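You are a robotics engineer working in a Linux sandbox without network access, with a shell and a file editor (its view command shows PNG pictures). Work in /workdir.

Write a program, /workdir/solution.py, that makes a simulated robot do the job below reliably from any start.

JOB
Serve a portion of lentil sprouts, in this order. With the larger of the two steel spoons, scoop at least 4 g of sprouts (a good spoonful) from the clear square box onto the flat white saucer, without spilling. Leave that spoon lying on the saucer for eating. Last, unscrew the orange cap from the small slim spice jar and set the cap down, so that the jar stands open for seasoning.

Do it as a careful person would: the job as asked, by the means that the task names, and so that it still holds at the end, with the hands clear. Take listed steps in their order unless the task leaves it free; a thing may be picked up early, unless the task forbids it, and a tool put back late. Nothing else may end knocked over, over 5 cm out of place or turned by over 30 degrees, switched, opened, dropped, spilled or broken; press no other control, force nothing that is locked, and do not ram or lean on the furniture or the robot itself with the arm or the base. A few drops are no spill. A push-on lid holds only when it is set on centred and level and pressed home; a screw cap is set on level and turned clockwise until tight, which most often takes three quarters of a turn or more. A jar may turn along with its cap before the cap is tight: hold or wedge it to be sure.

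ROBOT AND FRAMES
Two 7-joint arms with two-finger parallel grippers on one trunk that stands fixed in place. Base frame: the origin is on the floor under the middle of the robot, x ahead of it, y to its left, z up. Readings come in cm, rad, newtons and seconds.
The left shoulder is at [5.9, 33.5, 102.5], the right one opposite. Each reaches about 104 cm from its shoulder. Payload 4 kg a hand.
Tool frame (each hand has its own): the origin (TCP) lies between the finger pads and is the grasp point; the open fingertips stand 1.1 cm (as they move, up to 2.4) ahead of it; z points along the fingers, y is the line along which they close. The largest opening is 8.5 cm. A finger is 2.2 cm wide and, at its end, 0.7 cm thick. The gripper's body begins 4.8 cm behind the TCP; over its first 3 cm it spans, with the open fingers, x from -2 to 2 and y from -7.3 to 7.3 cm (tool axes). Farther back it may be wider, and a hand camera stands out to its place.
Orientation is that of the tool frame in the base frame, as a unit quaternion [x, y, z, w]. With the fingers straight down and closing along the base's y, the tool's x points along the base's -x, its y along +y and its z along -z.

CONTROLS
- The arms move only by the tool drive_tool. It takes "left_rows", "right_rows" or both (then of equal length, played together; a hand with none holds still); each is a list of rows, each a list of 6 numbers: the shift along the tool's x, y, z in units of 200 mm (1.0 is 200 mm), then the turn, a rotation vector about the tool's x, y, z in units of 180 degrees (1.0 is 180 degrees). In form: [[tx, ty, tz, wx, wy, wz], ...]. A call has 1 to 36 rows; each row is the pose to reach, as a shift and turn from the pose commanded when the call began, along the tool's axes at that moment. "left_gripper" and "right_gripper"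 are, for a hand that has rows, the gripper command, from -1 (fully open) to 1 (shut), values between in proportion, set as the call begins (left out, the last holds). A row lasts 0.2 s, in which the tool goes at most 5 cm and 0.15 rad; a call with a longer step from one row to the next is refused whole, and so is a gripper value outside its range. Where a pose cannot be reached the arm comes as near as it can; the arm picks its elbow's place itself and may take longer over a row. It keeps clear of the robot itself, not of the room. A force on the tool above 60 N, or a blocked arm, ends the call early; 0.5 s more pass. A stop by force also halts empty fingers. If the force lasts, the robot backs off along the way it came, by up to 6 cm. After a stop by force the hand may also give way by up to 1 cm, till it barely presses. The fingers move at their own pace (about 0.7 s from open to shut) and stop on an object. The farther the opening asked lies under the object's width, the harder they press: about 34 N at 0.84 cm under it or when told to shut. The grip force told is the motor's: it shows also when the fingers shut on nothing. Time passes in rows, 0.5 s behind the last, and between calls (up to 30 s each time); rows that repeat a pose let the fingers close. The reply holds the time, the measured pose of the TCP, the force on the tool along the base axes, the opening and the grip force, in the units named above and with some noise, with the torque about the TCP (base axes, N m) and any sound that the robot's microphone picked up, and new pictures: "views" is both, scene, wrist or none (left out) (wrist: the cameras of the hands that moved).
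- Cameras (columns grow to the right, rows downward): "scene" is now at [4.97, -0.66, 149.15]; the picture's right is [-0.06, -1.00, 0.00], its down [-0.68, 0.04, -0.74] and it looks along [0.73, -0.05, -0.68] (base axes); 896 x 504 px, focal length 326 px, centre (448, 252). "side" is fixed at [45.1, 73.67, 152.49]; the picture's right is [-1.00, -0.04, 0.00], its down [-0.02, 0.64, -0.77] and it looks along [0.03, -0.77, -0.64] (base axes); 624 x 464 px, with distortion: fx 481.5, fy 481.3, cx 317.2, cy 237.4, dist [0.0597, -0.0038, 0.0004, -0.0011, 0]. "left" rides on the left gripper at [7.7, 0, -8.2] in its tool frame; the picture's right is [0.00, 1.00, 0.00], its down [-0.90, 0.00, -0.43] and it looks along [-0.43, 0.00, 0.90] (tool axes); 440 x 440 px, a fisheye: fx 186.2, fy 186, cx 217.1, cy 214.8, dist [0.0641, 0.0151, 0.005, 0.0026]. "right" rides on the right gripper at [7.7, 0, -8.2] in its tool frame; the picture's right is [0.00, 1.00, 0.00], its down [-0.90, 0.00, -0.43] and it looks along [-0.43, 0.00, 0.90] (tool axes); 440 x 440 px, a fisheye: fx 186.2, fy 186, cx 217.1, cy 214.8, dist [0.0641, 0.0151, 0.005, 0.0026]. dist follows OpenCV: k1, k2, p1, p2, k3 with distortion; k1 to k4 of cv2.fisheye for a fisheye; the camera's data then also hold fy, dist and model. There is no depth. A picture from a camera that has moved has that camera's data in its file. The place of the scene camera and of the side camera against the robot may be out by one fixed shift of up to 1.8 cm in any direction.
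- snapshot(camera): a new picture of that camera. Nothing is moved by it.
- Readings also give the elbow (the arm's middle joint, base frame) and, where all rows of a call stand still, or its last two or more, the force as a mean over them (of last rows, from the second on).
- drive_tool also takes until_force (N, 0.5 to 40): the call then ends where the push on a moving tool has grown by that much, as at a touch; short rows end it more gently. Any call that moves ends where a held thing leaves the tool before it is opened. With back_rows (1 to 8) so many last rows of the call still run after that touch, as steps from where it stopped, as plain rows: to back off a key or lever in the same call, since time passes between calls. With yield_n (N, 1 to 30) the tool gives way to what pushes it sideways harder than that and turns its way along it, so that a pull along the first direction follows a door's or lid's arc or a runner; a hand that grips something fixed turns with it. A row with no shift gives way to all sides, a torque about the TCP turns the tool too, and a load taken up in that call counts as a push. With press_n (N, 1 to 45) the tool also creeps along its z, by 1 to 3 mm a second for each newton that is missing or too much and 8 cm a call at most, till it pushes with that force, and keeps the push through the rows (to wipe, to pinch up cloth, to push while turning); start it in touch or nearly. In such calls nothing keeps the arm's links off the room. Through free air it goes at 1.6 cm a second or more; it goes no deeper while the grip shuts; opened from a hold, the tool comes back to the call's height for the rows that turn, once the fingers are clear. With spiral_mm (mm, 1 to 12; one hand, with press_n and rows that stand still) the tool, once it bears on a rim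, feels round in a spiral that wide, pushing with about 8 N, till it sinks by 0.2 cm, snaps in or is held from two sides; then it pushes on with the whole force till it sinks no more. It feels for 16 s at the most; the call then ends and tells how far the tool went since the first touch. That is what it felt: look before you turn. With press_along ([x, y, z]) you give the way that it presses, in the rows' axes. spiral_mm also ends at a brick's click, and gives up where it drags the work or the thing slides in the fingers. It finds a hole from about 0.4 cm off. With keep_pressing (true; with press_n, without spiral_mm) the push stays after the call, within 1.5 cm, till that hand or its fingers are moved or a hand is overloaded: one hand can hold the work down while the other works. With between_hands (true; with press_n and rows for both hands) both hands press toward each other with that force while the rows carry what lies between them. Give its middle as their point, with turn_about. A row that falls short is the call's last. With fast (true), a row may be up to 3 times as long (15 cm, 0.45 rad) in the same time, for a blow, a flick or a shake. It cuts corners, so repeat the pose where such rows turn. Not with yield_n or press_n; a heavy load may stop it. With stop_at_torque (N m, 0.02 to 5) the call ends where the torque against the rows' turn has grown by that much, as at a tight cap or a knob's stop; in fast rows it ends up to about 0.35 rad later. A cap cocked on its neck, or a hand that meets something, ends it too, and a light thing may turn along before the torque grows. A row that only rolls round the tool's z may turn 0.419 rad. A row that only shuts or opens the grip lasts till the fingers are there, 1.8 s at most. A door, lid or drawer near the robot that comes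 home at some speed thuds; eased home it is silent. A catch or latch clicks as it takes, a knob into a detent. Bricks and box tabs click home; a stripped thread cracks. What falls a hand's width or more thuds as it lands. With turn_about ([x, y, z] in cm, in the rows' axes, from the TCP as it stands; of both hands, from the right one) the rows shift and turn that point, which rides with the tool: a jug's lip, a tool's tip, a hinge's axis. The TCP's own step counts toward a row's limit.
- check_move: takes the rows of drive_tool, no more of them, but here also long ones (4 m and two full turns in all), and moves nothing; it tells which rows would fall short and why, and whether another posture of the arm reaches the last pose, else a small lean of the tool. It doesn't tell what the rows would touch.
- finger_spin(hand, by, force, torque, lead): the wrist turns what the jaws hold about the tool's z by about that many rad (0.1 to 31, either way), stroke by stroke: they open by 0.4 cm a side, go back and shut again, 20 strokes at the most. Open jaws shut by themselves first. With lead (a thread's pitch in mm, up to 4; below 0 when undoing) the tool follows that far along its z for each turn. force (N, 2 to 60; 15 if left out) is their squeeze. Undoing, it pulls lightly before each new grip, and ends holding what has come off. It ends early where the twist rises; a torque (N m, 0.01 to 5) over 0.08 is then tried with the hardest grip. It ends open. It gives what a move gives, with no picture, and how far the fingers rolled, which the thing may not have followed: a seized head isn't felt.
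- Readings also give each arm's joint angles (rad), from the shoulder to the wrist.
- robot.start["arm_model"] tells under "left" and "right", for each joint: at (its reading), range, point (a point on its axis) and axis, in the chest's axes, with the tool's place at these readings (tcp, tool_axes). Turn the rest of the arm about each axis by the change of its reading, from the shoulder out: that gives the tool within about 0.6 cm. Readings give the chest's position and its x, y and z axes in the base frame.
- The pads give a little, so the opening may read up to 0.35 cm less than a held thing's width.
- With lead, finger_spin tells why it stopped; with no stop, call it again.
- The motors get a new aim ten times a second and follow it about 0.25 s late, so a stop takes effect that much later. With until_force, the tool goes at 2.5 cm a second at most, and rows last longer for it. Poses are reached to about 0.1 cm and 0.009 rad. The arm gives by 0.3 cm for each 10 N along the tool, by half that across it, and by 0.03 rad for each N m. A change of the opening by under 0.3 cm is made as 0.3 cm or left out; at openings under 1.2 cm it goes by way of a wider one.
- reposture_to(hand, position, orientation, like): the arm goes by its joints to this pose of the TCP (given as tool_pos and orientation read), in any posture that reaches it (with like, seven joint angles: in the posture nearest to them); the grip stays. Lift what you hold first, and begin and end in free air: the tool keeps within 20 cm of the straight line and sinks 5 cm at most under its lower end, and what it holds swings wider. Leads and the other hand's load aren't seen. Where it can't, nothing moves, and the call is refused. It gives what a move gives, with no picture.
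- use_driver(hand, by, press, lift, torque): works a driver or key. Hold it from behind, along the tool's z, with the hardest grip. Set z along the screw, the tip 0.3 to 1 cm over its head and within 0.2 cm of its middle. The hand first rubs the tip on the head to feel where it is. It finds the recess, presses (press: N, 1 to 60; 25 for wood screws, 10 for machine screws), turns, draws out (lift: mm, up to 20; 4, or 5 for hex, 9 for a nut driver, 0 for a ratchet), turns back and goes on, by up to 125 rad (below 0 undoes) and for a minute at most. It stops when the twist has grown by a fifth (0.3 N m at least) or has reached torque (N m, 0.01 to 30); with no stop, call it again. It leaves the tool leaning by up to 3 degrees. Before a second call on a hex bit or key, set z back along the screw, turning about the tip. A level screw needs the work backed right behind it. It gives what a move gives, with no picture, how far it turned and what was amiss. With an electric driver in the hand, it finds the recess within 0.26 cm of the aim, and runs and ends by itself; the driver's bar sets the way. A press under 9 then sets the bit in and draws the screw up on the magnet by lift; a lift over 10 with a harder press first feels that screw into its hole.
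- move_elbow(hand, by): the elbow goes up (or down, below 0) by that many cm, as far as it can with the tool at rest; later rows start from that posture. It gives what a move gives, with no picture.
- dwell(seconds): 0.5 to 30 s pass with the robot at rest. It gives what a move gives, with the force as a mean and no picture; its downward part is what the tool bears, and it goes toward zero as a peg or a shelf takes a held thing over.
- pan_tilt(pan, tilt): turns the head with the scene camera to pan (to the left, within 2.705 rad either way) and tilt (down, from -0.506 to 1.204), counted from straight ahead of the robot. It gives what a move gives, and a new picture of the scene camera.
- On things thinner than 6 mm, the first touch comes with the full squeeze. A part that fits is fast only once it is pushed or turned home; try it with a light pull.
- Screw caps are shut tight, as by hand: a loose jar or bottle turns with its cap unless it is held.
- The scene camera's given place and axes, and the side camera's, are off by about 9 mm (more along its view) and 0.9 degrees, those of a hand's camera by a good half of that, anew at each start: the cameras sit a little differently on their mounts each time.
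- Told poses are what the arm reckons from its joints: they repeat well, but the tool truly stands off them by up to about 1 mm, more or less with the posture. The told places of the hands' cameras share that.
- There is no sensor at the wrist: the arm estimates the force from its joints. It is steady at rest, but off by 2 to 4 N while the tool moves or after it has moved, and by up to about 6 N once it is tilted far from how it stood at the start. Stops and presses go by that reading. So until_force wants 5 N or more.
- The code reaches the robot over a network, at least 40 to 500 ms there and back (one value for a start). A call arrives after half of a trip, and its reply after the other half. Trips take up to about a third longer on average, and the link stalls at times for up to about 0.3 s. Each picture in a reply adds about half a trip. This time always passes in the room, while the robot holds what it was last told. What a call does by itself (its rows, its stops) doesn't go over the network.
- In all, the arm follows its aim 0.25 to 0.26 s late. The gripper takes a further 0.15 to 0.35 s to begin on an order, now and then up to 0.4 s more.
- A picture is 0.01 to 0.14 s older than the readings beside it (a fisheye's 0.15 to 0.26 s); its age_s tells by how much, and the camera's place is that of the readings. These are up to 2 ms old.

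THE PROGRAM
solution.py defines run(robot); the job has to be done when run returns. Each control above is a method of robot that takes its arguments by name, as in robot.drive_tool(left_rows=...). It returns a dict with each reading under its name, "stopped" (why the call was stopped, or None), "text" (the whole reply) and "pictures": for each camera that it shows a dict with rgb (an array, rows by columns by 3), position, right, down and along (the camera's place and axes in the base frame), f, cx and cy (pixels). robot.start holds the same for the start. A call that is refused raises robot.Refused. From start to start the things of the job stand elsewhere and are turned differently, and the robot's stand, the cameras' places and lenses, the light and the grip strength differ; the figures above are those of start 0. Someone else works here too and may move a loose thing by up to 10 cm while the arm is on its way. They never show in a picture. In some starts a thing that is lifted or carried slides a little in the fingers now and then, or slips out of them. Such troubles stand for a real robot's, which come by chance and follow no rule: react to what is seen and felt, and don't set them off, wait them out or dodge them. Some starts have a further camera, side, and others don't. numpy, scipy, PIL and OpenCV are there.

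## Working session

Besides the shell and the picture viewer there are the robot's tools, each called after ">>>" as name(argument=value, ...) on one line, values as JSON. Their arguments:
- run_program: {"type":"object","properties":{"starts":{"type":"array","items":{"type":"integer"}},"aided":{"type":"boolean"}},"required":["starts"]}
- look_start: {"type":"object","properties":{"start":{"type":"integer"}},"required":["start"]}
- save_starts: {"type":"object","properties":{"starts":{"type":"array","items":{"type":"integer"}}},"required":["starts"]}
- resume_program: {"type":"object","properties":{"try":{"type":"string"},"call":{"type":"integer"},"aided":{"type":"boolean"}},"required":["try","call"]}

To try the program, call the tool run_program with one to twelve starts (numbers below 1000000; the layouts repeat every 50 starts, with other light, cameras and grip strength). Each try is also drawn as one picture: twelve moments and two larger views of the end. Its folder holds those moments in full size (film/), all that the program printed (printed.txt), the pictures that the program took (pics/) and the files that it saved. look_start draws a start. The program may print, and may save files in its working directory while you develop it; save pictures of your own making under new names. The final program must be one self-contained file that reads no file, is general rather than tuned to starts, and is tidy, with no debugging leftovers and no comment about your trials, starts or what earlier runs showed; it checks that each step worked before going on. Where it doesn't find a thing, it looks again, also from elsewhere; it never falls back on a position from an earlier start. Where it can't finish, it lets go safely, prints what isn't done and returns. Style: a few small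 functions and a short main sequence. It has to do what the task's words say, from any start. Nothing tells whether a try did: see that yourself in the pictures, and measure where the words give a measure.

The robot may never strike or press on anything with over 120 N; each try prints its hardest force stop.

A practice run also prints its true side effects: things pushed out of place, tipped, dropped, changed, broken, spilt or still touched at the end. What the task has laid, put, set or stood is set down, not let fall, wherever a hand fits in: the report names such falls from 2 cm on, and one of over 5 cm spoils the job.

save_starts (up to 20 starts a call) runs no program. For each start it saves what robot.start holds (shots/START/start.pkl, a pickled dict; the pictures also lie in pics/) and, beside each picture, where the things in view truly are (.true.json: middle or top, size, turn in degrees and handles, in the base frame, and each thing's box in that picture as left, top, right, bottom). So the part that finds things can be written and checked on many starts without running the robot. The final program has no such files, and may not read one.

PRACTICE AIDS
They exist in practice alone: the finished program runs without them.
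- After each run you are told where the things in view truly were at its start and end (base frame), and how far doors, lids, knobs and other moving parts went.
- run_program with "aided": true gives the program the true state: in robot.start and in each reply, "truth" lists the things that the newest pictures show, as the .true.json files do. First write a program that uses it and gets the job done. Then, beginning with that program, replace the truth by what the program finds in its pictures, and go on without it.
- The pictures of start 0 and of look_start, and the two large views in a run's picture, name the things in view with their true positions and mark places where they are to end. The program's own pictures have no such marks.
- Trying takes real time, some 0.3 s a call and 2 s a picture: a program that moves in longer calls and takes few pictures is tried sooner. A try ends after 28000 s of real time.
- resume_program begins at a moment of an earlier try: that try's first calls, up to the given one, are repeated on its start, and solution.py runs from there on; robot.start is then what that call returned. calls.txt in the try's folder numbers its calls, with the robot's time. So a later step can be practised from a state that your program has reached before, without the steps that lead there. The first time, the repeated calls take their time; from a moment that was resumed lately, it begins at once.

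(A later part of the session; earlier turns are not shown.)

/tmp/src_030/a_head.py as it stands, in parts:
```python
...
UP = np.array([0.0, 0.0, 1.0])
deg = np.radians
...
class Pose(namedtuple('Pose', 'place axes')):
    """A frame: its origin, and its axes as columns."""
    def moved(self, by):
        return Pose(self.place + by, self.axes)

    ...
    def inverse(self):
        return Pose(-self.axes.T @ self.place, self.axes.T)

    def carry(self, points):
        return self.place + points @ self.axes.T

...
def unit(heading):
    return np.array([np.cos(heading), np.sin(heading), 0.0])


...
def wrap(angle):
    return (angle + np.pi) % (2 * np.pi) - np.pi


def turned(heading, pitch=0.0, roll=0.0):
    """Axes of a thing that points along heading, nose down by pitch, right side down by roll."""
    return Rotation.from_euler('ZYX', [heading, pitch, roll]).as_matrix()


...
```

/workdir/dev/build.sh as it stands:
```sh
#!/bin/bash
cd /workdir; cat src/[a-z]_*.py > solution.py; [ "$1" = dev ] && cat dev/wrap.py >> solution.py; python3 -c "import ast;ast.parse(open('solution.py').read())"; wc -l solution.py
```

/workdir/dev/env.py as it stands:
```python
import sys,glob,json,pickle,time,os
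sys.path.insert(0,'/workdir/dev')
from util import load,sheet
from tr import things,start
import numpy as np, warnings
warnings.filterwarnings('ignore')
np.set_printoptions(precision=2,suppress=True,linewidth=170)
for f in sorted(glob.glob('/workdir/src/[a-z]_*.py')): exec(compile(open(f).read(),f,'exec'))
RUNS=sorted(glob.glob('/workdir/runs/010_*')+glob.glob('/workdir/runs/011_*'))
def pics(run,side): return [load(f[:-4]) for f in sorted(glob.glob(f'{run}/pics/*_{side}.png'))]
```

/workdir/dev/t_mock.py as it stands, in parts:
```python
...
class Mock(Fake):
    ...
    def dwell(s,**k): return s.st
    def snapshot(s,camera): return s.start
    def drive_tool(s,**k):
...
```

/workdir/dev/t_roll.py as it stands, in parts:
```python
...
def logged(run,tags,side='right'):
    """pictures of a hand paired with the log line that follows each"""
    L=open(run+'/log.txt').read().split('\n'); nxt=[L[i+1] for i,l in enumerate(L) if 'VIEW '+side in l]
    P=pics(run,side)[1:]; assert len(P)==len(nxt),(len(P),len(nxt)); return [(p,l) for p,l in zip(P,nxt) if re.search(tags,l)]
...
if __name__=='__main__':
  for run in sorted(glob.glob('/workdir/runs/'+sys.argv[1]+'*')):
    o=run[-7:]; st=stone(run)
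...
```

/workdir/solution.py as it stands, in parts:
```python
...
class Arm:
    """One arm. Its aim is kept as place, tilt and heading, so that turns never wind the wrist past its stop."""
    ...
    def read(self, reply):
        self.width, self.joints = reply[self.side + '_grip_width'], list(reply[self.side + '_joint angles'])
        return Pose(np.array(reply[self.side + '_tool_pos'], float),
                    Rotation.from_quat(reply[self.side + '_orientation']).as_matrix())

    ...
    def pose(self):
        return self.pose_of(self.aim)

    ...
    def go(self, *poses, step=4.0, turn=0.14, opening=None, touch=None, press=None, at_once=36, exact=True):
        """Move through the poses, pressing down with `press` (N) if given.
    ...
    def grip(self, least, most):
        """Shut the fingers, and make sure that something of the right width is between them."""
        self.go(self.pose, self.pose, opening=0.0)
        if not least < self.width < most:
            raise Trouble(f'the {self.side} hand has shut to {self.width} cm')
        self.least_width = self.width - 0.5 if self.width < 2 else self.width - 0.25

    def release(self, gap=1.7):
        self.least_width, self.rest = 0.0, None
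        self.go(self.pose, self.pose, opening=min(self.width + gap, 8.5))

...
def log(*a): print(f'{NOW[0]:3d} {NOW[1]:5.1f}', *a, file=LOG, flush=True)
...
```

View /tmp/a.png

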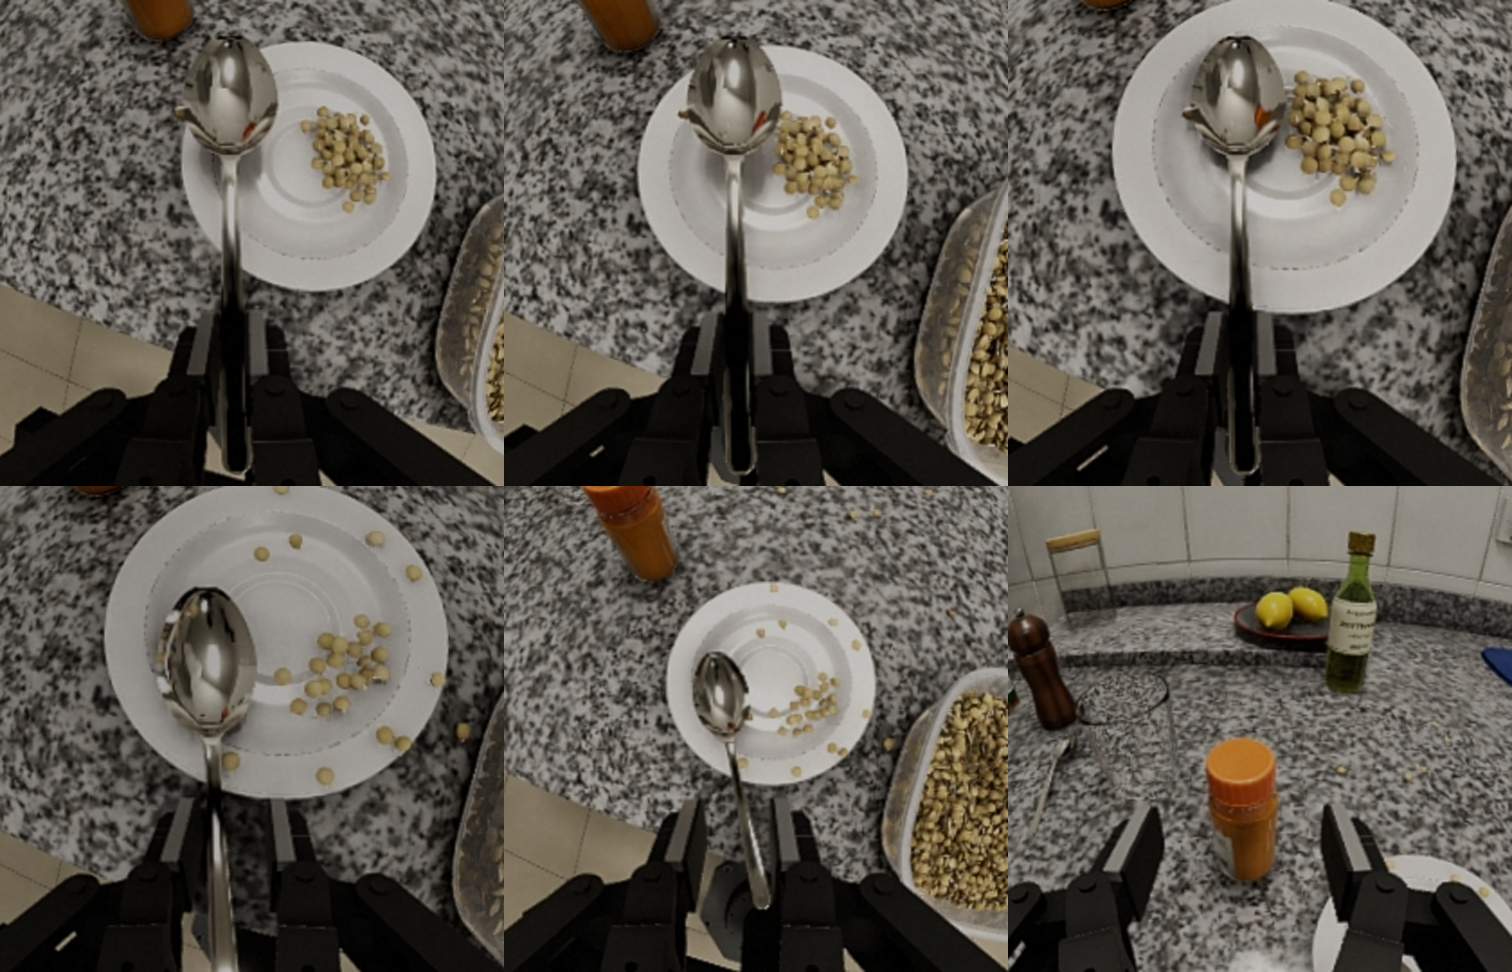

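```bash
cd /workdir/dev; sed -n 1,40p t_roll.py; cat > t_pre.py <<'E'
from t_roll import *
import glob
tiles=[]
for run in sorted(sum((glob.glob('/workdir/runs/'+a+'*') for a in sys.argv[1:]),[])):
    got=[(p,l) for p,l in logged(run,' PRE ')]
    for p,l in got[-1:]:
        im=cv2.resize(np.ascontiguousarray(p['rgb'][50:170,160:280]).astype(np.uint8),None,fx=1.6,fy=1.6,interpolation=cv2.INTER_CUBIC)
        cv2.putText(im,run.split('/')[-1].replace('_start',' '),(3,186),0,.45,(255,0,0),1); tiles.append(im)
cols=8
while len(tiles)%cols: tiles.append(tiles[0]*0)
cv2.imwrite('/tmp/a.png',np.vstack([np.hstack(tiles[i:i+cols]) for i in range(0,len(tiles),cols)])[...,::-1])
print(len(tiles))
E
python3 t_pre.py 030 031 032 034
```

```text
from env import *
import re
def mount(run,side='right'): return pickle.load(open(run+'/survey.pkl','rb'))[side]
def stone(run,side='right'): return np.mean([View(p).stone for p in pics(run,side)[1:5]],axis=0)
def logged(run,tags,side='right'):
    """pictures of a hand paired with the log line that follows each"""
    L=open(run+'/log.txt').read().split('\n'); nxt=[L[i+1] for i,l in enumerate(L) if 'VIEW '+side in l]
    P=pics(run,side)[1:]; assert len(P)==len(nxt),(len(P),len(nxt)); return [(p,l) for p,l in zip(P,nxt) if re.search(tags,l)]
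def truepose(l):
    m=re.search(r'true \[(.*?)\] y(\S+) t(\d+)',l); c=np.array(eval(m[1])); y=deg(float(m[2]))
    return Pose(c+6.5*unit(y)-0.9*UP,turned(y)),int(m[3])
if __name__=='__main__':
  for run in sorted(glob.glob('/workdir/runs/'+sys.argv[1]+'*')):
    o=run[-7:]; st=stone(run)
    for p,l in logged(run,'(LOOK|INHAND) spoon')[:8]:
        g,t=truepose(l); o+=' %.0f/%.0f'%tuple(100*fit(View(p,mount(run),s),SPOON,g)[1] for s in (None,st))
    print(o)
48
```

View /tmp/a.png

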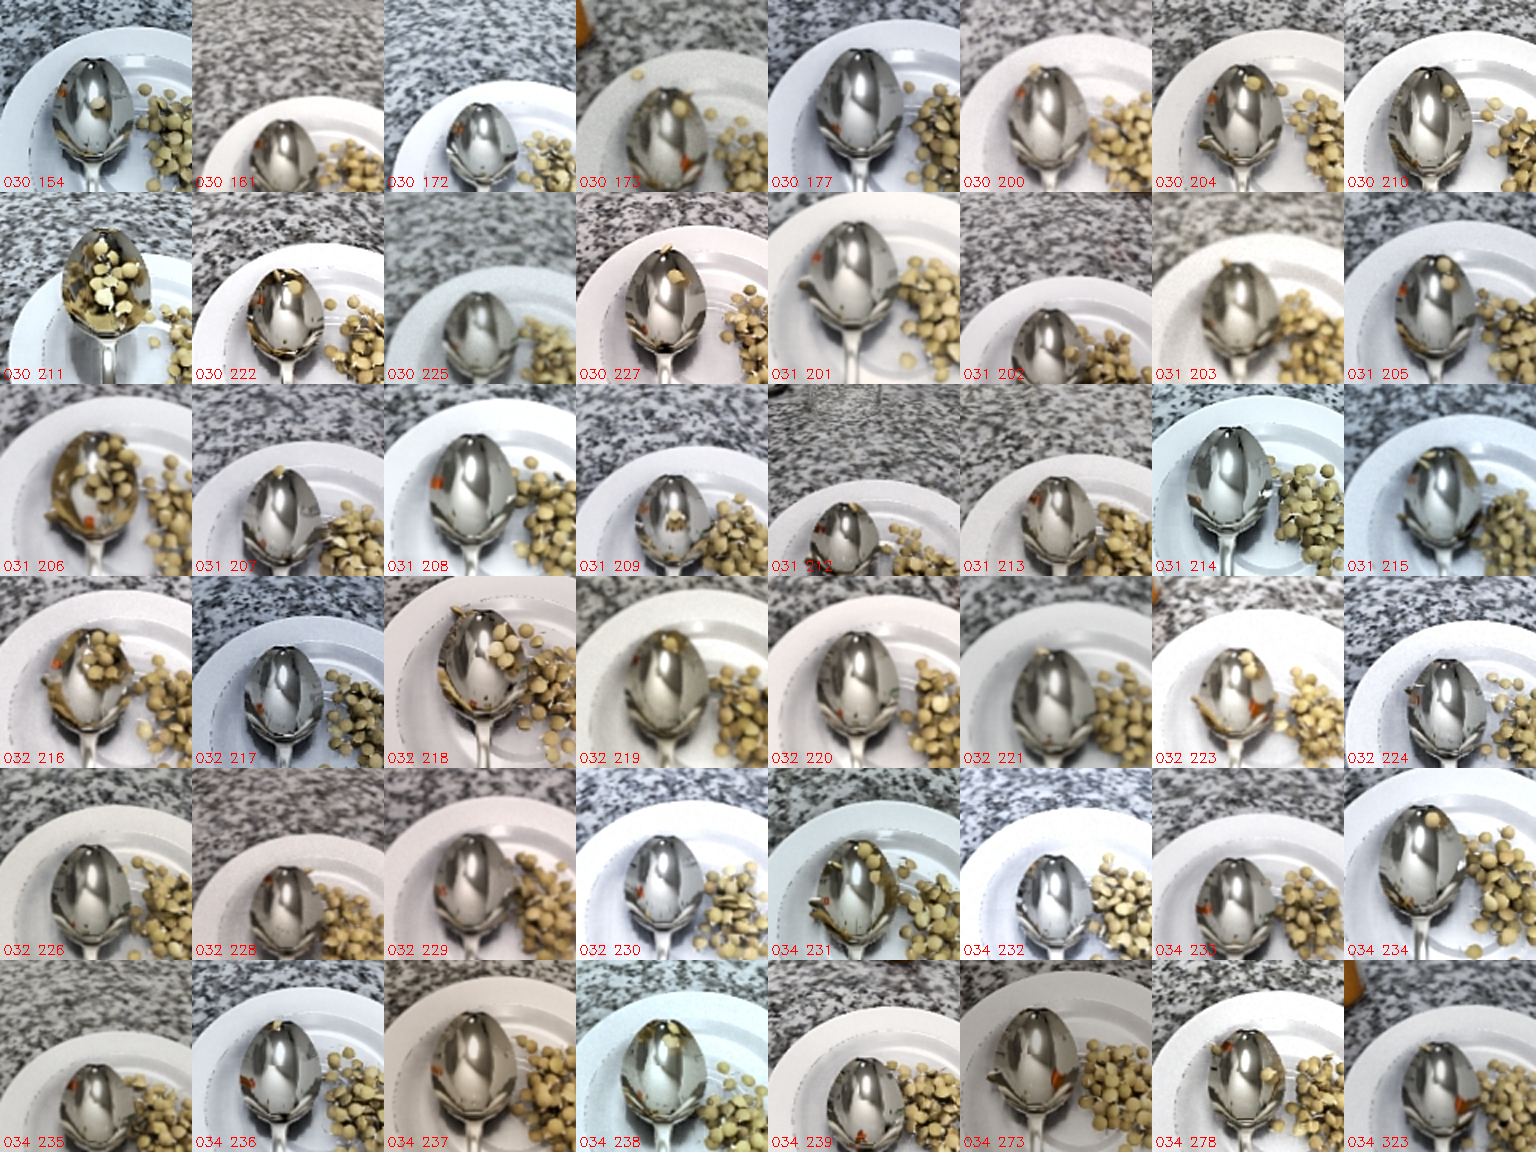

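```bash
cd /workdir; cat dev/wrap.py; python3 dev/t_rel.py | awk '{d=substr($0,index($0,"-> d")+4,3); if (d+0>=0.8) print}' ; python3 dev/t_rel.py | wc -l; grep -n -B12 -A6 "PRE " runs/030_start173/log.txt | cut -c1-200
```

```text
# ---- dev logging
import traceback, pickle
_run, _fit, _calibrate = run, fit, calibrate
LOG = open('log.txt', 'w'); TRUTH = {}; NOW = [0, 0]
def log(*a): print(f'{NOW[0]:3d} {NOW[1]:5.1f}', *a, file=LOG, flush=True)
np.set_printoptions(precision=2, suppress=True, linewidth=170)
class Proxy:
    def __init__(s, robot): s.r = robot; s.start = robot.start; s.Refused = robot.Refused; s.note(robot.start)
    def note(s, r):
        for t in r.get('truth', []):
            old = TRUTH.get(t['name'])
            if old and t['name'] not in ('spoon', 'lid', 'spice jar', 'lemon') and np.linalg.norm(np.subtract(old['centre'], t['centre'])) > 0.25: log('MOVED', t['name'], old['centre'], t['centre'], t.get('yaw'))
            TRUTH[t['name']] = t
    def __getattr__(s, name):
        f = getattr(s.r, name)
        def call(**k):
            try: r = f(**k)
            except s.Refused as e: log('REFUSED', name, str(e)[:80]); raise
            if name != 'check_move': NOW[0] += 1
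            NOW[1] = r.get('time', NOW[1]); s.note(r)
            if name == 'drive_tool':
                side = 'left' if 'left_rows' in k else 'right'
                log('  go', side[0], len(k[side + '_rows']), np.array(r[side + '_tool_pos']), 'w', r[side + '_grip_width'], 'F', np.array(r[side + '_wrist_force']).round(0), 'Tz', r[side + '_torque'][2], 'q', np.array(r[side + '_joint angles'])[4:], 'el', round(r[side + '_elbow'][2]), r['stopped'] or '', 'REACH' * ('reach' in r['text']))
                if r['stopped'] and 'until_force' not in k: log('TEXT', r['text'][:300].replace('\n', ' | '))
            if name == 'reposture_to': log('REPOSTURE', k['hand'], np.array(r[k['hand'] + '_joint angles']), r['stopped'])
            if name == 'check_move' and 'fall short' in r['text']: log('  check', r['text'][:110].replace('\n', ' '))
            return r
        return call
def error(shape, pose):
    t = TRUTH.get({'spice jar': 'lid'}.get(shape.name, shape.name))
    if not t or not pose: return str(pose and pose.place)
    c = pose.carry(np.array({'spoon': [-6.5, 0, .9], 'spice jar': [0, 0, 9.4], 'saucer': [0, 0, .9], 'sprout box': [0, 0, 3.3]}[shape.name]))
    return f"true {t['centre']} y{t['yaw']} t{t['tilt']} err {c - t['centre']}" + (f" {np.degrees(wrap(pose.heading - deg(t['yaw']))):.0f}deg" if shape is SPOON else '')
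RATED = []
def fit(view, shape, guess, freedom=None):
    pose, rated = _fit(view, shape, guess, freedom); RATED.append(rated)
    if freedom: log('INHAND', shape.name, error(shape, pose), f'r{rated:.2f}', 'shift', pose.place - guess.place)
    return pose, rated
def calibrate(p, m):
    mount, n = _calibrate(p, m); log('CAL', mount[:3], np.degrees(mount[3:]), n); return mount, n
def traced(owner, name, after):
    f = owner[name] if isinstance(owner, dict) else getattr(owner, name)
    def g(*a, **k):
        RATED.clear(); out = f(*a, **k); after(out, *a); return out
    if isinstance(owner, dict): owner[name] = g
    else: setattr(owner, name, g)
G = globals()
def held(arm):
    t = TRUTH.get('spoon')
    return f"| held {arm.pose.inverse().carry(np.array(t['centre']))} t{t['tilt']}" if t and arm.rest else ''
traced(Kitchen, 'look', lambda out, k, arm, shape: log('LOOK', shape.name, f'off {out:.1f}', error(shape, k.where[shape]), f'r{max(RATED):.2f} n{len(RATED)}', held(arm)))
traced(Arm, 'confirm', lambda out, arm, what, *a: log('CONFIRM', what))
traced(Arm, 'view', lambda out, arm: log('  VIEW', arm.side))
traced(Kitchen, 'search', lambda out, k, shape: log('SEARCH', shape.name, error(shape, out)))
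def surveyed(out, k, *a):
    for shape, pose in k.where.items(): log('SURVEY', shape.name, error(shape, pose))
    pickle.dump(dict(where={s.name: tuple(p) for s, p in k.where.items()}, bare=k.bare, left=k.left.mount, right=k.right.mount), open('survey.pkl', 'wb'))
traced(Kitchen, 'survey', surveyed)
traced(G, 'covered', lambda out, k, left, by: log('GRAMS', 'steel' if left > 0 else 'sprouts', 'area', round(out, 1), TRUTH.get('spoon', {}).get('centre'), TRUTH.get('spoon', {}).get('yaw')))
traced(G, 'seen_spoon', lambda out, arm, lean: log('SEEN', 'x', 'w', arm.width, 'dip', round(np.degrees(np.arcsin(out.axes[0, 2]) - lean)), 'pitch', round(-np.degrees(np.arcsin((arm.pose @ out.inverse()).axes[2, 0]))), error(SPOON, arm.pose @ out.inverse())))
traced(G, 'plan_spoon_grasp', lambda out, k: log('PLAN spoon', out[1][0].place, out[1][0].axes[:, 2], out[1][1] and (out[1][1].place, round(np.degrees(out[1][1].heading)))))
traced(G, 'plan_drag', lambda out, k: log('PLAN drag', out[1][0].place, out[1][0].axes[:, 2], round(np.degrees(out[1][0].heading)), out[1][1]))
traced(G, 'press_handle', lambda out, *a: log('PRESSED'))
traced(G, 'bowl_is_full', lambda out, *a: log('FULL', out, TRUTH.get('spoon', {}).get('tilt')))
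traced(G, 'plan_bowl_path', lambda out, k, shape, *a: log('PLAN', shape.name, round(np.degrees(out[0].heading)), 'lean', round(np.degrees(np.arcsin(out[1].axes[2, 0])))))
traced(G, 'plan_jar_grasp', lambda out, k: log('PLAN jar', round(np.degrees(out[0][0].heading)), 'room', round(k.room((k.where[JAR] @ out[0][-1]).carry(hand_points(JAR_OPENING)), JAR), 1)))
traced(G, 'cap_place', lambda out, k, g, way, gr: log('PLAN cap', out.place, round(np.degrees(out.heading)), 'work', way[0].place[:2], round(np.degrees((way[0] @ g).heading)), 'h', jar_way(k, g, way[0], way[-1], gr)[0], 'mid', way[6].place[:2]))
traced(G, 'cap_is_down', lambda out, k: log('CAPDOWN', out))
def _peek(arm, tag):
    if arm.side == 'right' and arm.aim[1] > 0 and arm.width < 3: arm.view(); t = TRUTH.get('spoon', {}); log(tag, t.get('centre'), t.get('yaw'), t.get('tilt'))
_release = Arm.release
def _rel(self, *a): _peek(self, 'PRE'); _release(self, *a); _peek(self, 'POST')
Arm.release = _rel
_init = Trouble.__init__
def _tr(self, *a): log('TROUBLE', *a); _init(self, *a)
Trouble.__init__ = _tr
def run(robot):
    try: _run(Proxy(robot))
    except Exception: log(traceback.format_exc()); print(traceback.format_exc()[-300:])
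    log('END', {n: (t['centre'], t['yaw'], t['tilt']) for n, t in TRUTH.items() if n in ('spoon', 'saucer', 'lid', 'spice jar', 'sprout box')})
022_start14 z92.7 t 7 -> d4.9 dy -12 t 3 | w1.01 lean21 bowl a+2.8 l+2.0 tcp a-6.8 z4.95 end 8.8 [ 0. -0.  2.] 
022_start19 z92.6 t 7 -> d0.9 dy  -3 t11 | w1.00 lean21 bowl a+2.9 l+2.0 tcp a-7.0 z4.80 end 4.8 [ 0. -0.  2.] 
022_start20 z92.5 t 8 -> d1.2 dy  +7 t 8 | w0.92 lean21 bowl a+2.4 l+2.0 tcp a-6.6 z4.84 end 5.8 [-0. -2.  1.] 
022_start21 z92.6 t 7 -> d1.1 dy  -2 t 6 | w1.01 lean21 bowl a+2.9 l+2.0 tcp a-6.8 z4.85 end 5.0 [-0.  0.  2.] 
022_start26 z92.8 t 7 -> d0.9 dy  -3 t 6 | w0.99 lean21 bowl a+2.9 l+2.0 tcp a-6.9 z4.95 end 4.7 [-2. -0.  2.] 
029_start109 z91.8 t 4 -> d1.2 dy -13 t17 | w1.04 lean43 bowl a+1.6 l+2.5 tcp a-9.3 z3.83 end 4.3 [ 1. -0.  2.] 
030_start173 z91.8 t 3 -> d4.0 dy  +7 t10 | w0.99 lean31 bowl a+1.4 l+2.5 tcp a-8.8 z3.90 end 9.3 [ 1. -1. -1.] 
030_start227 z92.1 t 1 -> d1.1 dy  -5 t 4 | w1.09 lean29 bowl a+1.5 l+2.4 tcp a-9.5 z3.87 end 6.6 [2. 1. 1.] 
034_start273 z91.9 t 4 -> d2.6 dy +19 t 7 | w1.08 lean25 bowl a+1.7 l+2.1 tcp a-9.2 z3.92 end 7.7 [-0. -1.  1.] 
93
88- 70 145.0   go r 4 [ 44.57  21.27 100.32] w 0.99 F [-1. -1. -0.] Tz 0.06 q [ 0.41  1.03 -0.93] el 136  
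89- 71 145.0   VIEW right
90- 71 145.0 LOOK saucer off 0.0 true [53.6, 21.6, 90.9] y90.0 t0 err [-0.29 -0.03  0.  ] r0.68 n1 | held [2.14 0.03 3.63] t8
91- 72 146.6   go r 3 [44.61 21.27 98.27] w 0.99 F [-0. -2. -0.] Tz 0.05 q [ 0.41  0.98 -0.95] el 135  
92- 73 146.6   VIEW right
93- 73 146.6 LOOK saucer off 0.1 true [53.6, 21.6, 90.9] y90.0 t0 err [-0.25 -0.14  0.  ] r0.68 n1 | held [2.17 0.06 3.64] t8
94- 74 146.6   VIEW right
95- 74 146.6 SEEN empty_spoon w 0.99 dip 5 pitch 7 true [48.0, 22.4, 95.9] y19.0 t8 err [-0.16  0.01  0.03] 0deg
96- 74 146.6 PLAN saucer 19 lean 31
97- 75 148.8   go r 4 [44.42 21.12 95.79] w 0.99 F [ 1. -1.  1.] Tz 0.26 q [ 0.5   0.81 -1.07] el 136  
98- 76 151.1   go r 8 [44.46 21.12 93.9 ] w 0.99 F [ 1. -1. -1.] Tz 0.31 q [ 0.52  0.76 -1.11] el 135  
99- 77 151.1   VIEW right
100: 77 151.1 PRE [48.0, 22.3, 91.8] 19.0 3
101- 78 153.1   go r 3 [44.46 21.12 93.9 ] w 2.37 F [ 1. -1. -1.] Tz 0.3 q [ 0.52  0.76 -1.11] el 135  
102- 79 153.1   VIEW right
103- 79 153.1 POST [44.3, 20.9, 91.3] 26.0 10
104- 80 155.2   go r 6 [44.5  21.11 97.96] w 2.37 F [ 1. -0.  0.] Tz -0.1 q [ 0.49  0.86 -1.05] el 136  
105- 81 156.5   go r 3 [ 44.43  21.15 103.93] w 2.37 F [ 1. -0. -1.] Tz 0.04 q [ 0.46  1.01 -0.97] el 137  
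106- 82 156.5   VIEW right
```

```bash
cd /workdir; cat > dev/rel_a.py <<'E'

def _run(robot):
    arm = Arm(robot, 'right')
    def peek(tag):
        robot.snapshot(camera='right'); t = TRUTH.get('spoon', {}); print(tag, round(NOW[1], 1), t, TRUTH.get('saucer', {}).get('centre'))
    peek('pre')
    arm.go(arm.pose, arm.pose, opening=arm.width + 1.4)
    peek('post'); robot.dwell(seconds=1); peek('post')
E
dev/build.sh dev; cat dev/rel_a.py >> solution.py
```

```text
1297 solution.py
```

>>> resume_program(try="034_start273", call=93, aided=true)

```text
start 273: the program ran to its end; ended at 169 s after 5 calls; force stops 0; side effects: spilled 4 ml or g; something was spilt; picture: runs/035_start273/film.png
truly, at the start (base frame, cm): spoon middle [65.4, -18.0, 90.9], turned 138.0 degrees; sprout box middle [50.0, 3.0, 93.3], turned -90.0 degrees; saucer middle [53.6, 21.6, 90.9], turned 90.0 degrees; spice jar middle [61.0, 34.0, 95.0], turned 127.0 degrees; lid middle [61.0, 34.0, 99.4], turned 127.0 degrees; kitchen scale tare button middle [68.9, -43.7, 91.9], slid to -0.0 (shut 0.0, open 0.2); tumbler middle [69.0, 45.0, 94.6], turned -90.0 degrees
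truly, at the end (base frame, cm): spoon middle [45.7, 21.5, 91.5], turned 29.0 degrees; sprout box middle [50.0, 3.0, 93.3], turned -90.0 degrees; saucer middle [53.6, 21.6, 90.9], turned 90.0 degrees; spice jar middle [61.0, 34.0, 95.0], turned 127.0 degrees; lid middle [61.0, 34.0, 99.4], turned 127.0 degrees; tumbler middle [69.0, 45.0, 94.6], turned -90.0 degrees; top counter drawer middle [62.7, 53.0, 77.8], slid to 0.0 (shut 0.0, open 47.5); teaspoon middle [67.0, 55.0, 90.7], turned 10.0 degrees; oil bottle middle [88.4, 24.3, 99.6], turned -70.0 degrees
truly, parts that move: kitchen scale tare button slides from 0 (shut) to 2 (open) mm: -0 at the start, -0 to -0 on the way, -0 at the end; mill head turns from 0 (shut) to 360 (open) degrees: 0 at the start, 0 to 0 on the way, 0 at the end; top counter drawer slides from 0 (shut) to 475 (open) mm: 0 at the start, 0 to 0 on the way, 0 at the end; dial turns from 0 (shut) to 355 (open) degrees: 0 at the start, 0 to 0 on the way, 0 at the end
pre 0 {'name': 'spoon', 'centre': [48.4, 22.0, 91.9], 'size': [18.9, 3.9, 1.8], 'yaw': 19.0, 'tilt': 4, 'foot_top_z': [90.4, 93.4], 'handles': [[45.9, 21.1, 92.0]]} [53.6, 21.6, 90.9]
post 167.4 {'name': 'spoon', 'centre': [45.8, 21.5, 91.5], 'size': [18.9, 3.9, 1.8], 'yaw': 38.0, 'tilt': 11, 'foot_top_z': [89.8, 93.3], 'handles': [[43.8, 19.8, 91.4]]} [53.6, 21.6, 90.9]
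post 169.1 {'name': 'spoon', 'centre': [45.7, 21.5, 91.5], 'size': [18.9, 3.9, 1.8], 'yaw': 29.0, 'tilt': 1, 'foot_top_z': [90.5, 92.5], 'handles': [[43.4, 20.2, 91.4]]} [53.6, 21.6, 90.9]
```

```bash
cd /workdir; cat > dev/rel_a.py <<'E'

def _run(robot):
    arm = Arm(robot, 'right')
    def peek(tag):
        robot.snapshot(camera='right'); t = TRUTH.get('spoon', {}); print(tag, round(NOW[1], 1), t['centre'], t['yaw'], t['tilt'], t['foot_top_z'], arm.width)
    peek('pre')
    r = robot.dwell(seconds=3); peek('dwelt'); print(r['right_wrist_force'], r['right_grasp_force'])
    r = robot.drive_tool(right_rows=[[0, 0, -0.0001, 0, 0, 0]], right_gripper=1 - 2 * 2.48 / 8.5); arm.read(r)
    for _ in range(8): peek('post')
    print(r['text'])
E
dev/build.sh dev; cat dev/rel_a.py >> solution.py
```

```text
1297 solution.py
```

>>> resume_program(try="034_start273", call=93, aided=true)

```text
start 273: the program ran to its end; ended at 172 s after 12 calls; force stops 0; side effects: none; picture: runs/036_start273/film.png
truly, at the start (base frame, cm): spoon middle [65.4, -18.0, 90.9], turned 138.0 degrees; sprout box middle [50.0, 3.0, 93.3], turned -90.0 degrees; saucer middle [53.6, 21.6, 90.9], turned 90.0 degrees; spice jar middle [61.0, 34.0, 95.0], turned 127.0 degrees; lid middle [61.0, 34.0, 99.4], turned 127.0 degrees; kitchen scale tare button middle [68.9, -43.7, 91.9], slid to -0.0 (shut 0.0, open 0.2); tumbler middle [69.0, 45.0, 94.6], turned -90.0 degrees
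truly, at the end (base frame, cm): spoon middle [48.4, 21.8, 91.8], turned 16.0 degrees; sprout box middle [50.0, 3.0, 93.3], turned -90.0 degrees; saucer middle [53.6, 21.6, 90.9], turned 90.0 degrees; spice jar middle [61.0, 34.0, 95.0], turned 127.0 degrees; lid middle [61.0, 34.0, 99.4], turned 127.0 degrees; tumbler middle [69.0, 45.0, 94.6], turned -90.0 degrees; top counter drawer middle [62.7, 53.0, 77.8], slid to 0.0 (shut 0.0, open 47.5); teaspoon middle [67.0, 55.0, 90.7], turned 10.0 degrees; oil bottle middle [88.4, 24.3, 99.6], turned -70.0 degrees
truly, parts that move: kitchen scale tare button slides from 0 (shut) to 2 (open) mm: -0 at the start, -0 to -0 on the way, -0 at the end; top counter drawer slides from 0 (shut) to 475 (open) mm: 0 at the start, 0 to 0 on the way, 0 at the end
pre 0 [48.4, 22.0, 91.9] 19.0 4 [90.4, 93.4] 1.08
dwelt 169.4 [48.4, 22.0, 91.9] 19.0 4 [90.4, 93.4] 1.08
[-0.4, -0.9, 0.8] 35.1
post 170.7 [48.4, 21.8, 91.8] 16.0 6 [90.1, 93.5] 2.44
post 170.7 [48.4, 21.8, 91.8] 16.0 6 [90.1, 93.5] 2.44
post 170.7 [48.4, 21.8, 91.8] 16.0 6 [90.1, 93.5] 2.44
post 170.7 [48.4, 21.8, 91.8] 16.0 6 [90.1, 93.5] 2.44
post 170.7 [48.4, 21.8, 91.8] 16.0 6 [90.1, 93.5] 2.44
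post 170.7 [48.4, 21.8, 91.8] 16.0 6 [90.1, 93.5] 2.44
post 170.7 [48.4, 21.8, 91.8] 16.0 6 [90.1, 93.5] 2.44
post 170.7 [48.4, 21.8, 91.8] 16.0 6 [90.1, 93.5] 2.44
time: 170.7
left_tool_pos: [29.98, 49.97, 114.02]
left_orientation: [0.9, -0.435, -0.001, -0.002]
left_wrist_force: [-0.7, -2.5, 1.3]
left_mean force: [-0.66, -2.36, 1.3]
left_torque: [0.41, -0.07, 0.06]
left_grip_width: 8.51
left_grasp_force: 0.0
left_joint angles: [-0.681, -0.049, -0.059, 1.604, 0.0, 1.583, 1.522]
left_elbow: [4.02, 32.11, 144.5]
right_tool_pos: [44.25, 20.52, 93.95]
right_orientation: [0.962, 0.161, 0.217, -0.036]
right_wrist_force: [-0.4, -1.0, 1.2]
right_mean force: [-0.43, -0.94, 1.09]
right_torque: [0.22, 0.1, 0.26]
right_grip_width: 2.44
right_grasp_force: 0.0
right_joint angles: [1.093, 0.693, 0.012, 1.302, 0.389, 0.852, -0.969]
right_elbow: [18.79, -9.39, 134.9]
right joints allow a turn about the tool's z of: [2.967, -4.363]
chest position: [0.0, -0.01, 102.5]
chest axes: [[1.0, 0.0, 0.0], [0.0, 1.0, 0.0], [0.0, 0.0, 1.0]]
head pan, tilt: [0.003, 0.846]
```

```bash
cd /workdir; sed -n 1,75p src/a_head.py; cat > dev/rel_b.py <<'E'

def _run(robot):
    arm = Arm(robot, 'right'); rng = np.random.default_rng(SEED)
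    def spoon():
        robot.snapshot(camera='right'); t = TRUTH['spoon']
        return Pose(np.array(t['handles'][0]), turned(deg(t['yaw']))), t
    s0, t = spoon(); grasp = s0.inverse() @ arm.pose; c = np.array(TRUTH['saucer']['centre']); jumps = []
    for k in range(N):
        a, left, up = (0, 0, 0) if k == 0 else (rng.uniform(-4, 4), rng.uniform(*LEFT), rng.uniform(*UPS))
        goal = Pose(c, turned(deg(a))) @ Pose(-c, np.eye(3)) @ s0.moved(left * unit(s0.heading + np.pi / 2) + up * UP)
        tool = goal @ grasp
        if k: arm.go(arm.pose.moved(1.2 * UP), tool.moved(1.2 * UP), tool, step=0.4)
        else: robot.dwell(seconds=3)
        arm.release(1.4)
        s, t = spoon(); d = goal.inverse().carry(s.place); jumps.append(np.hypot(*d[:2]))
        log('REL', k, f'a{a:.0f} l{left:.2f} up{up:.2f}', d, round(np.degrees(wrap(s.heading - goal.heading))), t['tilt'], 'JUMP' * int(jumps[-1] > 0.9))
        if jumps[-1] > 0.25: arm.go(arm.pose.moved(2.5 * UP), (s @ grasp).moved(2.5 * UP), s @ grasp, step=0.8)
        arm.grip(0.65, 1.5)
    print(np.round(jumps, 1).tolist())
_release = _release; Arm.release = _release
E
dev/build.sh dev; cat dev/rel_b.py >> solution.py; echo "SEED, N, LEFT, UPS = 1, 60, (-0.1, 0.1), (-0.1, 0.15)" >> solution.py
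```

```text
"""Serve lentil sprouts on the saucer, leave the spoon there and open the spice jar.

Lengths are in cm, angles in rad, places in the robot's base frame.
"""
import itertools
from collections import namedtuple

import cv2
import numpy as np
from scipy.ndimage import distance_transform_edt, map_coordinates
from scipy.optimize import least_squares
from scipy.spatial import KDTree
from scipy.spatial.transform import Rotation

TOP = 90.0                                   # height of the counter
WORK_MIDDLE, WORK_REACH = (60, 0), (32, 58)  # the part of it that is searched
CELL = 0.2                                   # and the size of a cell in its maps
BOX_RIM = 6.7                                # height of the sprout box
UP = np.array([0.0, 0.0, 1.0])
deg = np.radians


class Trouble(Exception):
    """A step has not worked."""


class Pose(namedtuple('Pose', 'place axes')):
    """A frame: its origin, and its axes as columns."""

    def moved(self, by):
        return Pose(self.place + by, self.axes)

    def __matmul__(self, inner):
        return Pose(self.place + self.axes @ inner.place, self.axes @ inner.axes)

    def inverse(self):
        return Pose(-self.axes.T @ self.place, self.axes.T)

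    def carry(self, points):
        return self.place + points @ self.axes.T

    @property
    def heading(self):
        return np.arctan2(self.axes[1, 0], self.axes[0, 0])


def unit(heading):
    return np.array([np.cos(heading), np.sin(heading), 0.0])


def at(place, height):
    """The point that lies `height` over the counter at `place`."""
    return np.array([place[0], place[1], TOP + height])


def apart(a, b):
    return np.hypot(a[0] - b[0], a[1] - b[1])


def wrap(angle):
    return (angle + np.pi) % (2 * np.pi) - np.pi


def turned(heading, pitch=0.0, roll=0.0):
    """Axes of a thing that points along heading, nose down by pitch, right side down by roll."""
    return Rotation.from_euler('ZYX', [heading, pitch, roll]).as_matrix()


def hand(heading, lean=0.0):
    """Tool axes with the camera on the side of heading and the fingers leaning that way from straight down."""
    return turned(heading, -lean, np.pi)


def ring(radius, count=48):
    return radius * np.array([unit(a) for a in np.arange(count) * 2 * np.pi / count])
1297 solution.py
```

>>> resume_program(try="034_start273", call=93, aided=true)

```text
start 273: the program ran to its end; ended at 560 s after 246 calls; force stops 0; side effects: spoon is still touched; something was spilt; picture: runs/037_start273/film.png
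truly, at the start (base frame, cm): spoon middle [65.4, -18.0, 90.9], turned 138.0 degrees; sprout box middle [50.0, 3.0, 93.3], turned -90.0 degrees; saucer middle [53.6, 21.6, 90.9], turned 90.0 degrees; spice jar middle [61.0, 34.0, 95.0], turned 127.0 degrees; lid middle [61.0, 34.0, 99.4], turned 127.0 degrees; kitchen scale tare button middle [68.9, -43.7, 91.9], slid to -0.0 (shut 0.0, open 0.2); tumbler middle [69.0, 45.0, 94.6], turned -90.0 degrees
truly, at the end (base frame, cm): spoon middle [48.4, 22.0, 91.8], turned 17.0 degrees; sprout box middle [50.0, 3.0, 93.3], turned -90.0 degrees; saucer middle [53.6, 21.6, 90.9], turned 89.0 degrees; spice jar middle [61.0, 34.0, 95.0], turned 127.0 degrees; lid middle [61.0, 34.0, 99.4], turned 127.0 degrees; tumbler middle [69.0, 45.0, 94.6], turned -90.0 degrees; top counter drawer middle [62.7, 53.0, 77.8], slid to 0.0 (shut 0.0, open 47.5); teaspoon middle [67.0, 55.0, 90.7], turned 10.0 degrees; oil bottle middle [88.4, 24.3, 99.6], turned -70.0 degrees
truly, parts that move: kitchen scale tare button slides from 0 (shut) to 2 (open) mm: -0 at the start, -0 to -0 on the way, -0 at the end; top counter drawer slides from 0 (shut) to 475 (open) mm: 0 at the start, 0 to 0 on the way, 0 at the end
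[3.7, 0.1, 0.1, 0.0, 0.1, 0.1, 0.1, 0.1, 0.1, 0.1, 0.2, 0.1, 0.2, 0.2, 0.2, 0.1, 0.1, 0.2, 0.2, 0.2, 0.1, 0.3, 0.3, 0.0, 0.1, 0.1, 0.8, 1.9, 0.1, 0.2, 0.1, 0.1, 0.1, 0.1, 0.1, 0.1, 0.0, 0.1, 0.2, 0.1, 0.1, 0.1, 0.0, 0.1, 0.1, 0.1, 0.0, 0.1, 0.1, 0.1, 0.1, 0.0, 0.1, 0.0, 0.1, 0.0, 0.0, 0.1, 0.0, 0.0]
```

```bash
cd /workdir; grep REL runs/037_start273/log.txt | head -34; python3 - <<'E'
import cv2,numpy as np,glob
F=sorted(glob.glob('runs/037_start273/pics/*_right.png')); print(len(F))
F=F[-61:]
ims=[]
for k in (0,1,2,10,25,26,27,28,29,60):
    i=cv2.resize(cv2.imread(F[k])[40:300,110:340],None,fx=1.3,fy=1.3,interpolation=cv2.INTER_CUBIC); cv2.putText(i,str(k-1),(5,20),0,.6,(0,0,255),2); ims.append(i)
cv2.imwrite('/tmp/a.png',np.vstack([np.hstack(ims[:5]),np.hstack(ims[5:])]))
E
```

```text
  4 171.0 REL 0 a0 l0.00 up0.00 [-3.53  1.11 -0.7 ] -22 2 JUMP
  9 182.1 REL 1 a0 l0.09 up-0.06 [-0.09 -0.05  0.06] 0 5 
 13 188.4 REL 2 a4 l-0.04 up0.01 [-0.09 -0.05 -0.01] 0 5 
 17 194.6 REL 3 a3 l-0.02 up0.04 [-0.05 -0.02 -0.04] 0 5 
 21 201.2 REL 4 a-4 l0.05 up0.03 [-0.08 -0.04 -0.03] 0 5 
 25 207.1 REL 5 a-1 l0.06 up-0.02 [-0.08 -0.01  0.02] -1 5 
 29 213.0 REL 6 a-0 l-0.07 up0.00 [-0.04 -0.07 -0.  ] 0 5 
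 33 218.9 REL 7 a-2 l-0.05 up0.09 [-0.12 -0.04 -0.09] 0 5 
 37 225.1 REL 8 a-2 l-0.00 up0.15 [-0.1  -0.01 -0.15] 0 5 
 41 231.6 REL 9 a4 l0.04 up0.04 [-0.14  0.01 -0.04] -1 5 
 45 237.8 REL 10 a-2 l-0.07 up0.14 [-0.22 -0.01 -0.14] 0 5 
 49 243.7 REL 11 a0 l-0.08 up0.06 [-0.12  0.03 -0.06] 0 5 
 53 249.8 REL 12 a2 l0.02 up0.13 [-0.25 -0.04 -0.13] 0 5 
 57 256.5 REL 13 a-4 l0.01 up0.01 [-0.18  0.05 -0.01] -1 6 
 61 262.9 REL 14 a-4 l0.03 up0.11 [-0.2  -0.05 -0.11] 0 5 
 65 269.2 REL 15 a1 l-0.05 up0.11 [-0.13 -0.01 -0.11] -1 5 
 69 275.5 REL 16 a0 l0.00 up0.09 [-0.12 -0.05 -0.09] 0 5 
 73 281.9 REL 17 a-3 l0.06 up0.07 [-0.2  -0.09 -0.07] -1 6 
 77 288.4 REL 18 a2 l-0.06 up0.10 [-0.19 -0.07 -0.1 ] -1 5 
 81 294.6 REL 19 a-2 l-0.08 up0.11 [-0.15 -0.11 -0.11] -2 5 
 85 300.9 REL 20 a3 l0.08 up0.02 [-0.13 -0.04 -0.02] -1 5 
 89 307.2 REL 21 a-2 l-0.10 up0.06 [-0.25 -0.08 -0.06] -1 5 
 94 315.8 REL 22 a2 l0.07 up-0.03 [-0.12  0.23  0.03] -2 6 
 99 324.4 REL 23 a-2 l0.03 up0.10 [ 0.01 -0.04 -0.1 ] 0 5 
103 331.0 REL 24 a4 l-0.07 up0.02 [-0.08 -0.01 -0.02] 0 5 
107 336.9 REL 25 a3 l-0.02 up0.05 [-0.03  0.05 -0.05] 0 5 
111 343.3 REL 26 a-4 l0.03 up0.13 [-0.71  0.35 -0.23] -13 6 
116 353.0 REL 27 a3 l0.08 up0.07 [-1.92  0.31 -0.27] -12 8 JUMP
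121 363.0 REL 28 a-2 l0.05 up-0.05 [ 0.12 -0.06  0.05] -1 5 
125 369.8 REL 29 a3 l-0.09 up0.11 [ 0.1  -0.11 -0.11] -1 5 
129 376.3 REL 30 a-3 l-0.02 up-0.02 [ 0.09 -0.07  0.02] -1 5 
133 382.7 REL 31 a2 l-0.06 up-0.00 [ 0.05 -0.05  0.  ] -1 5 
137 389.1 REL 32 a-4 l-0.05 up0.01 [-0.02 -0.08 -0.01] -1 6 
141 395.2 REL 33 a-3 l0.03 up-0.00 [ 0.1  -0.08  0.  ] -1 6 
61
```

View /tmp/a.png

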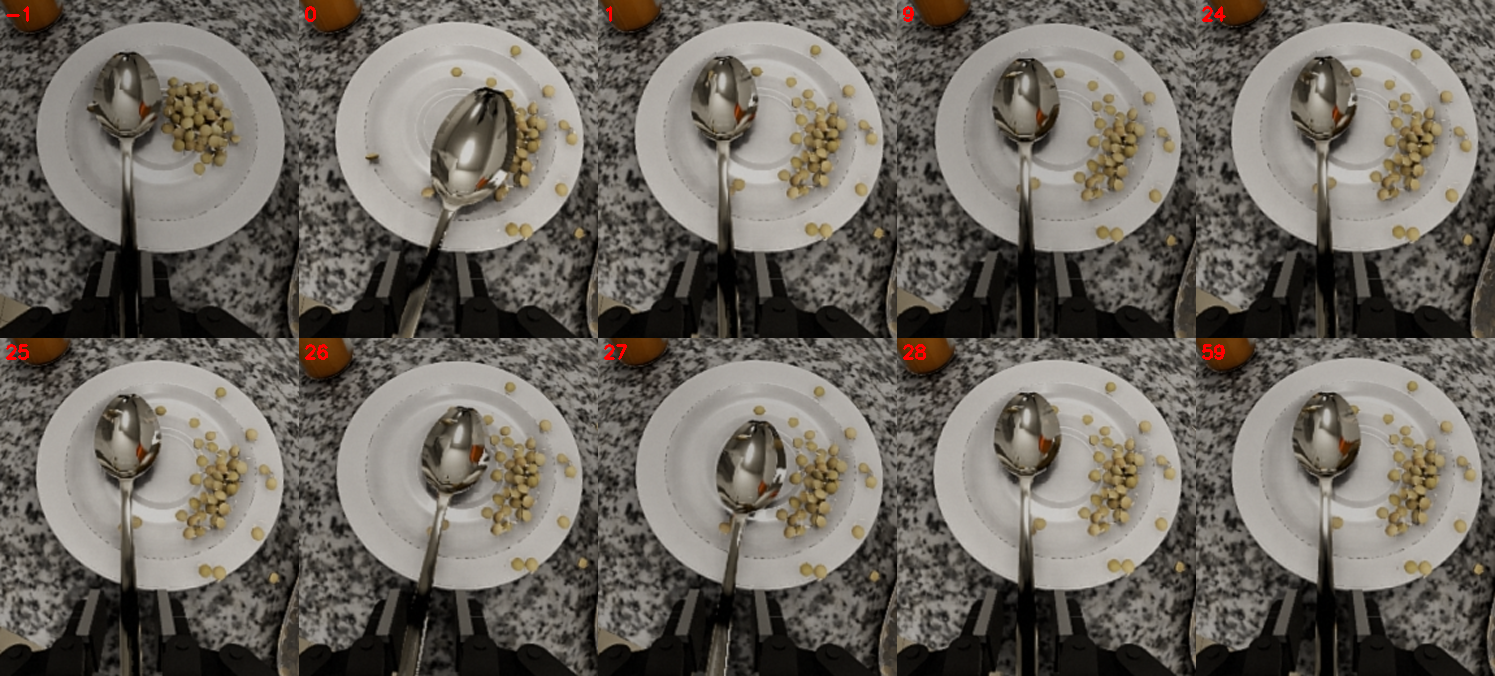

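```bash
cd /workdir; cat > dev/rel_b.py <<'E'

def _run(robot):
    arm = Arm(robot, 'right'); rng = np.random.default_rng(1)
    def spoon():
        robot.snapshot(camera='right'); t = TRUTH['spoon']
        return Pose(np.array(t['handles'][0]), turned(deg(t['yaw']))), t
    s0, t = spoon(); grasp = s0.inverse() @ arm.pose
    for name, n, ahead, left, up in PLAN:
        jumps = []
        for k in range(n):
            goal = s0.moved(s0.axes @ (np.array([ahead, left, up]) + rng.uniform(-1, 1, 3) * [.1, .1, .03]))
            tool = goal @ grasp
            arm.go(arm.pose.moved(1.2 * UP), tool.moved(1.2 * UP), tool, step=0.4)
            arm.release(1.4)
            s, t = spoon(); d = goal.inverse().carry(s.place); e = goal.inverse().carry(s.carry(np.array([9., 0, 0]))) - [9, 0, 0]; jumps.append(np.hypot(*e[:2]))
            log('REL', name, k, d, round(np.degrees(wrap(s.heading - goal.heading))), t['tilt'], 'JUMP' * int(jumps[-1] > 0.9))
            if np.hypot(*d[:2]) > 0.25: arm.go(arm.pose.moved(2.5 * UP), (s @ grasp).moved(2.5 * UP), s @ grasp, step=0.8)
            arm.grip(0.65, 1.5)
        print(name, np.round(jumps, 1).tolist())
Arm.release = _release
E
dev/build.sh dev; cat dev/rel_b.py >> solution.py; echo "PLAN = [('A',10,-1.3,.8,0.05),('B',10,0,.5,0.05),('C',10,-1.3,0,0),('D',12,0,0,0)]" >> solution.py
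```

```text
1297 solution.py
```

>>> resume_program(try="034_start273", call=93, aided=true)

```text
start 273: the program ran to its end; ended at 190 s after 17 calls; force stops 0; side effects: spoon is still touched; picture: runs/038_start273/film.png
truly, at the start (base frame, cm): spoon middle [65.4, -18.0, 90.9], turned 138.0 degrees; sprout box middle [50.0, 3.0, 93.3], turned -90.0 degrees; saucer middle [53.6, 21.6, 90.9], turned 90.0 degrees; spice jar middle [61.0, 34.0, 95.0], turned 127.0 degrees; lid middle [61.0, 34.0, 99.4], turned 127.0 degrees; kitchen scale tare button middle [68.9, -43.7, 91.9], slid to -0.0 (shut 0.0, open 0.2); tumbler middle [69.0, 45.0, 94.6], turned -90.0 degrees
truly, at the end (base frame, cm): spoon middle [46.6, 21.4, 91.6], turned 0.0 degrees; sprout box middle [50.0, 3.0, 93.3], turned -90.0 degrees; saucer middle [53.6, 21.6, 90.9], turned 90.0 degrees; spice jar middle [61.0, 34.0, 95.0], turned 127.0 degrees; lid middle [61.0, 34.0, 99.4], turned 127.0 degrees; tumbler middle [69.0, 45.0, 94.6], turned -90.0 degrees; top counter drawer middle [62.7, 53.0, 77.8], slid to 0.0 (shut 0.0, open 47.5); teaspoon middle [67.0, 55.0, 90.7], turned 10.0 degrees
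truly, parts that move: kitchen scale tare button slides from 0 (shut) to 2 (open) mm: -0 at the start, -0 to -0 on the way, -0 at the end; top counter drawer slides from 0 (shut) to 475 (open) mm: 0 at the start, 0 to 0 on the way, 0 at the end
^^^^^^^^^^^^^^^^^^^^^^^^^
  File "solution.py", line 508, in go
    raise Trouble(f'the {self.side} hand was stopped: {stopped or "out of reach"}')
<run_path>.Trouble: the right hand was stopped: stopped in row 2 (right hand): the held thing left the tool; the commanded pose is now the measured one
```

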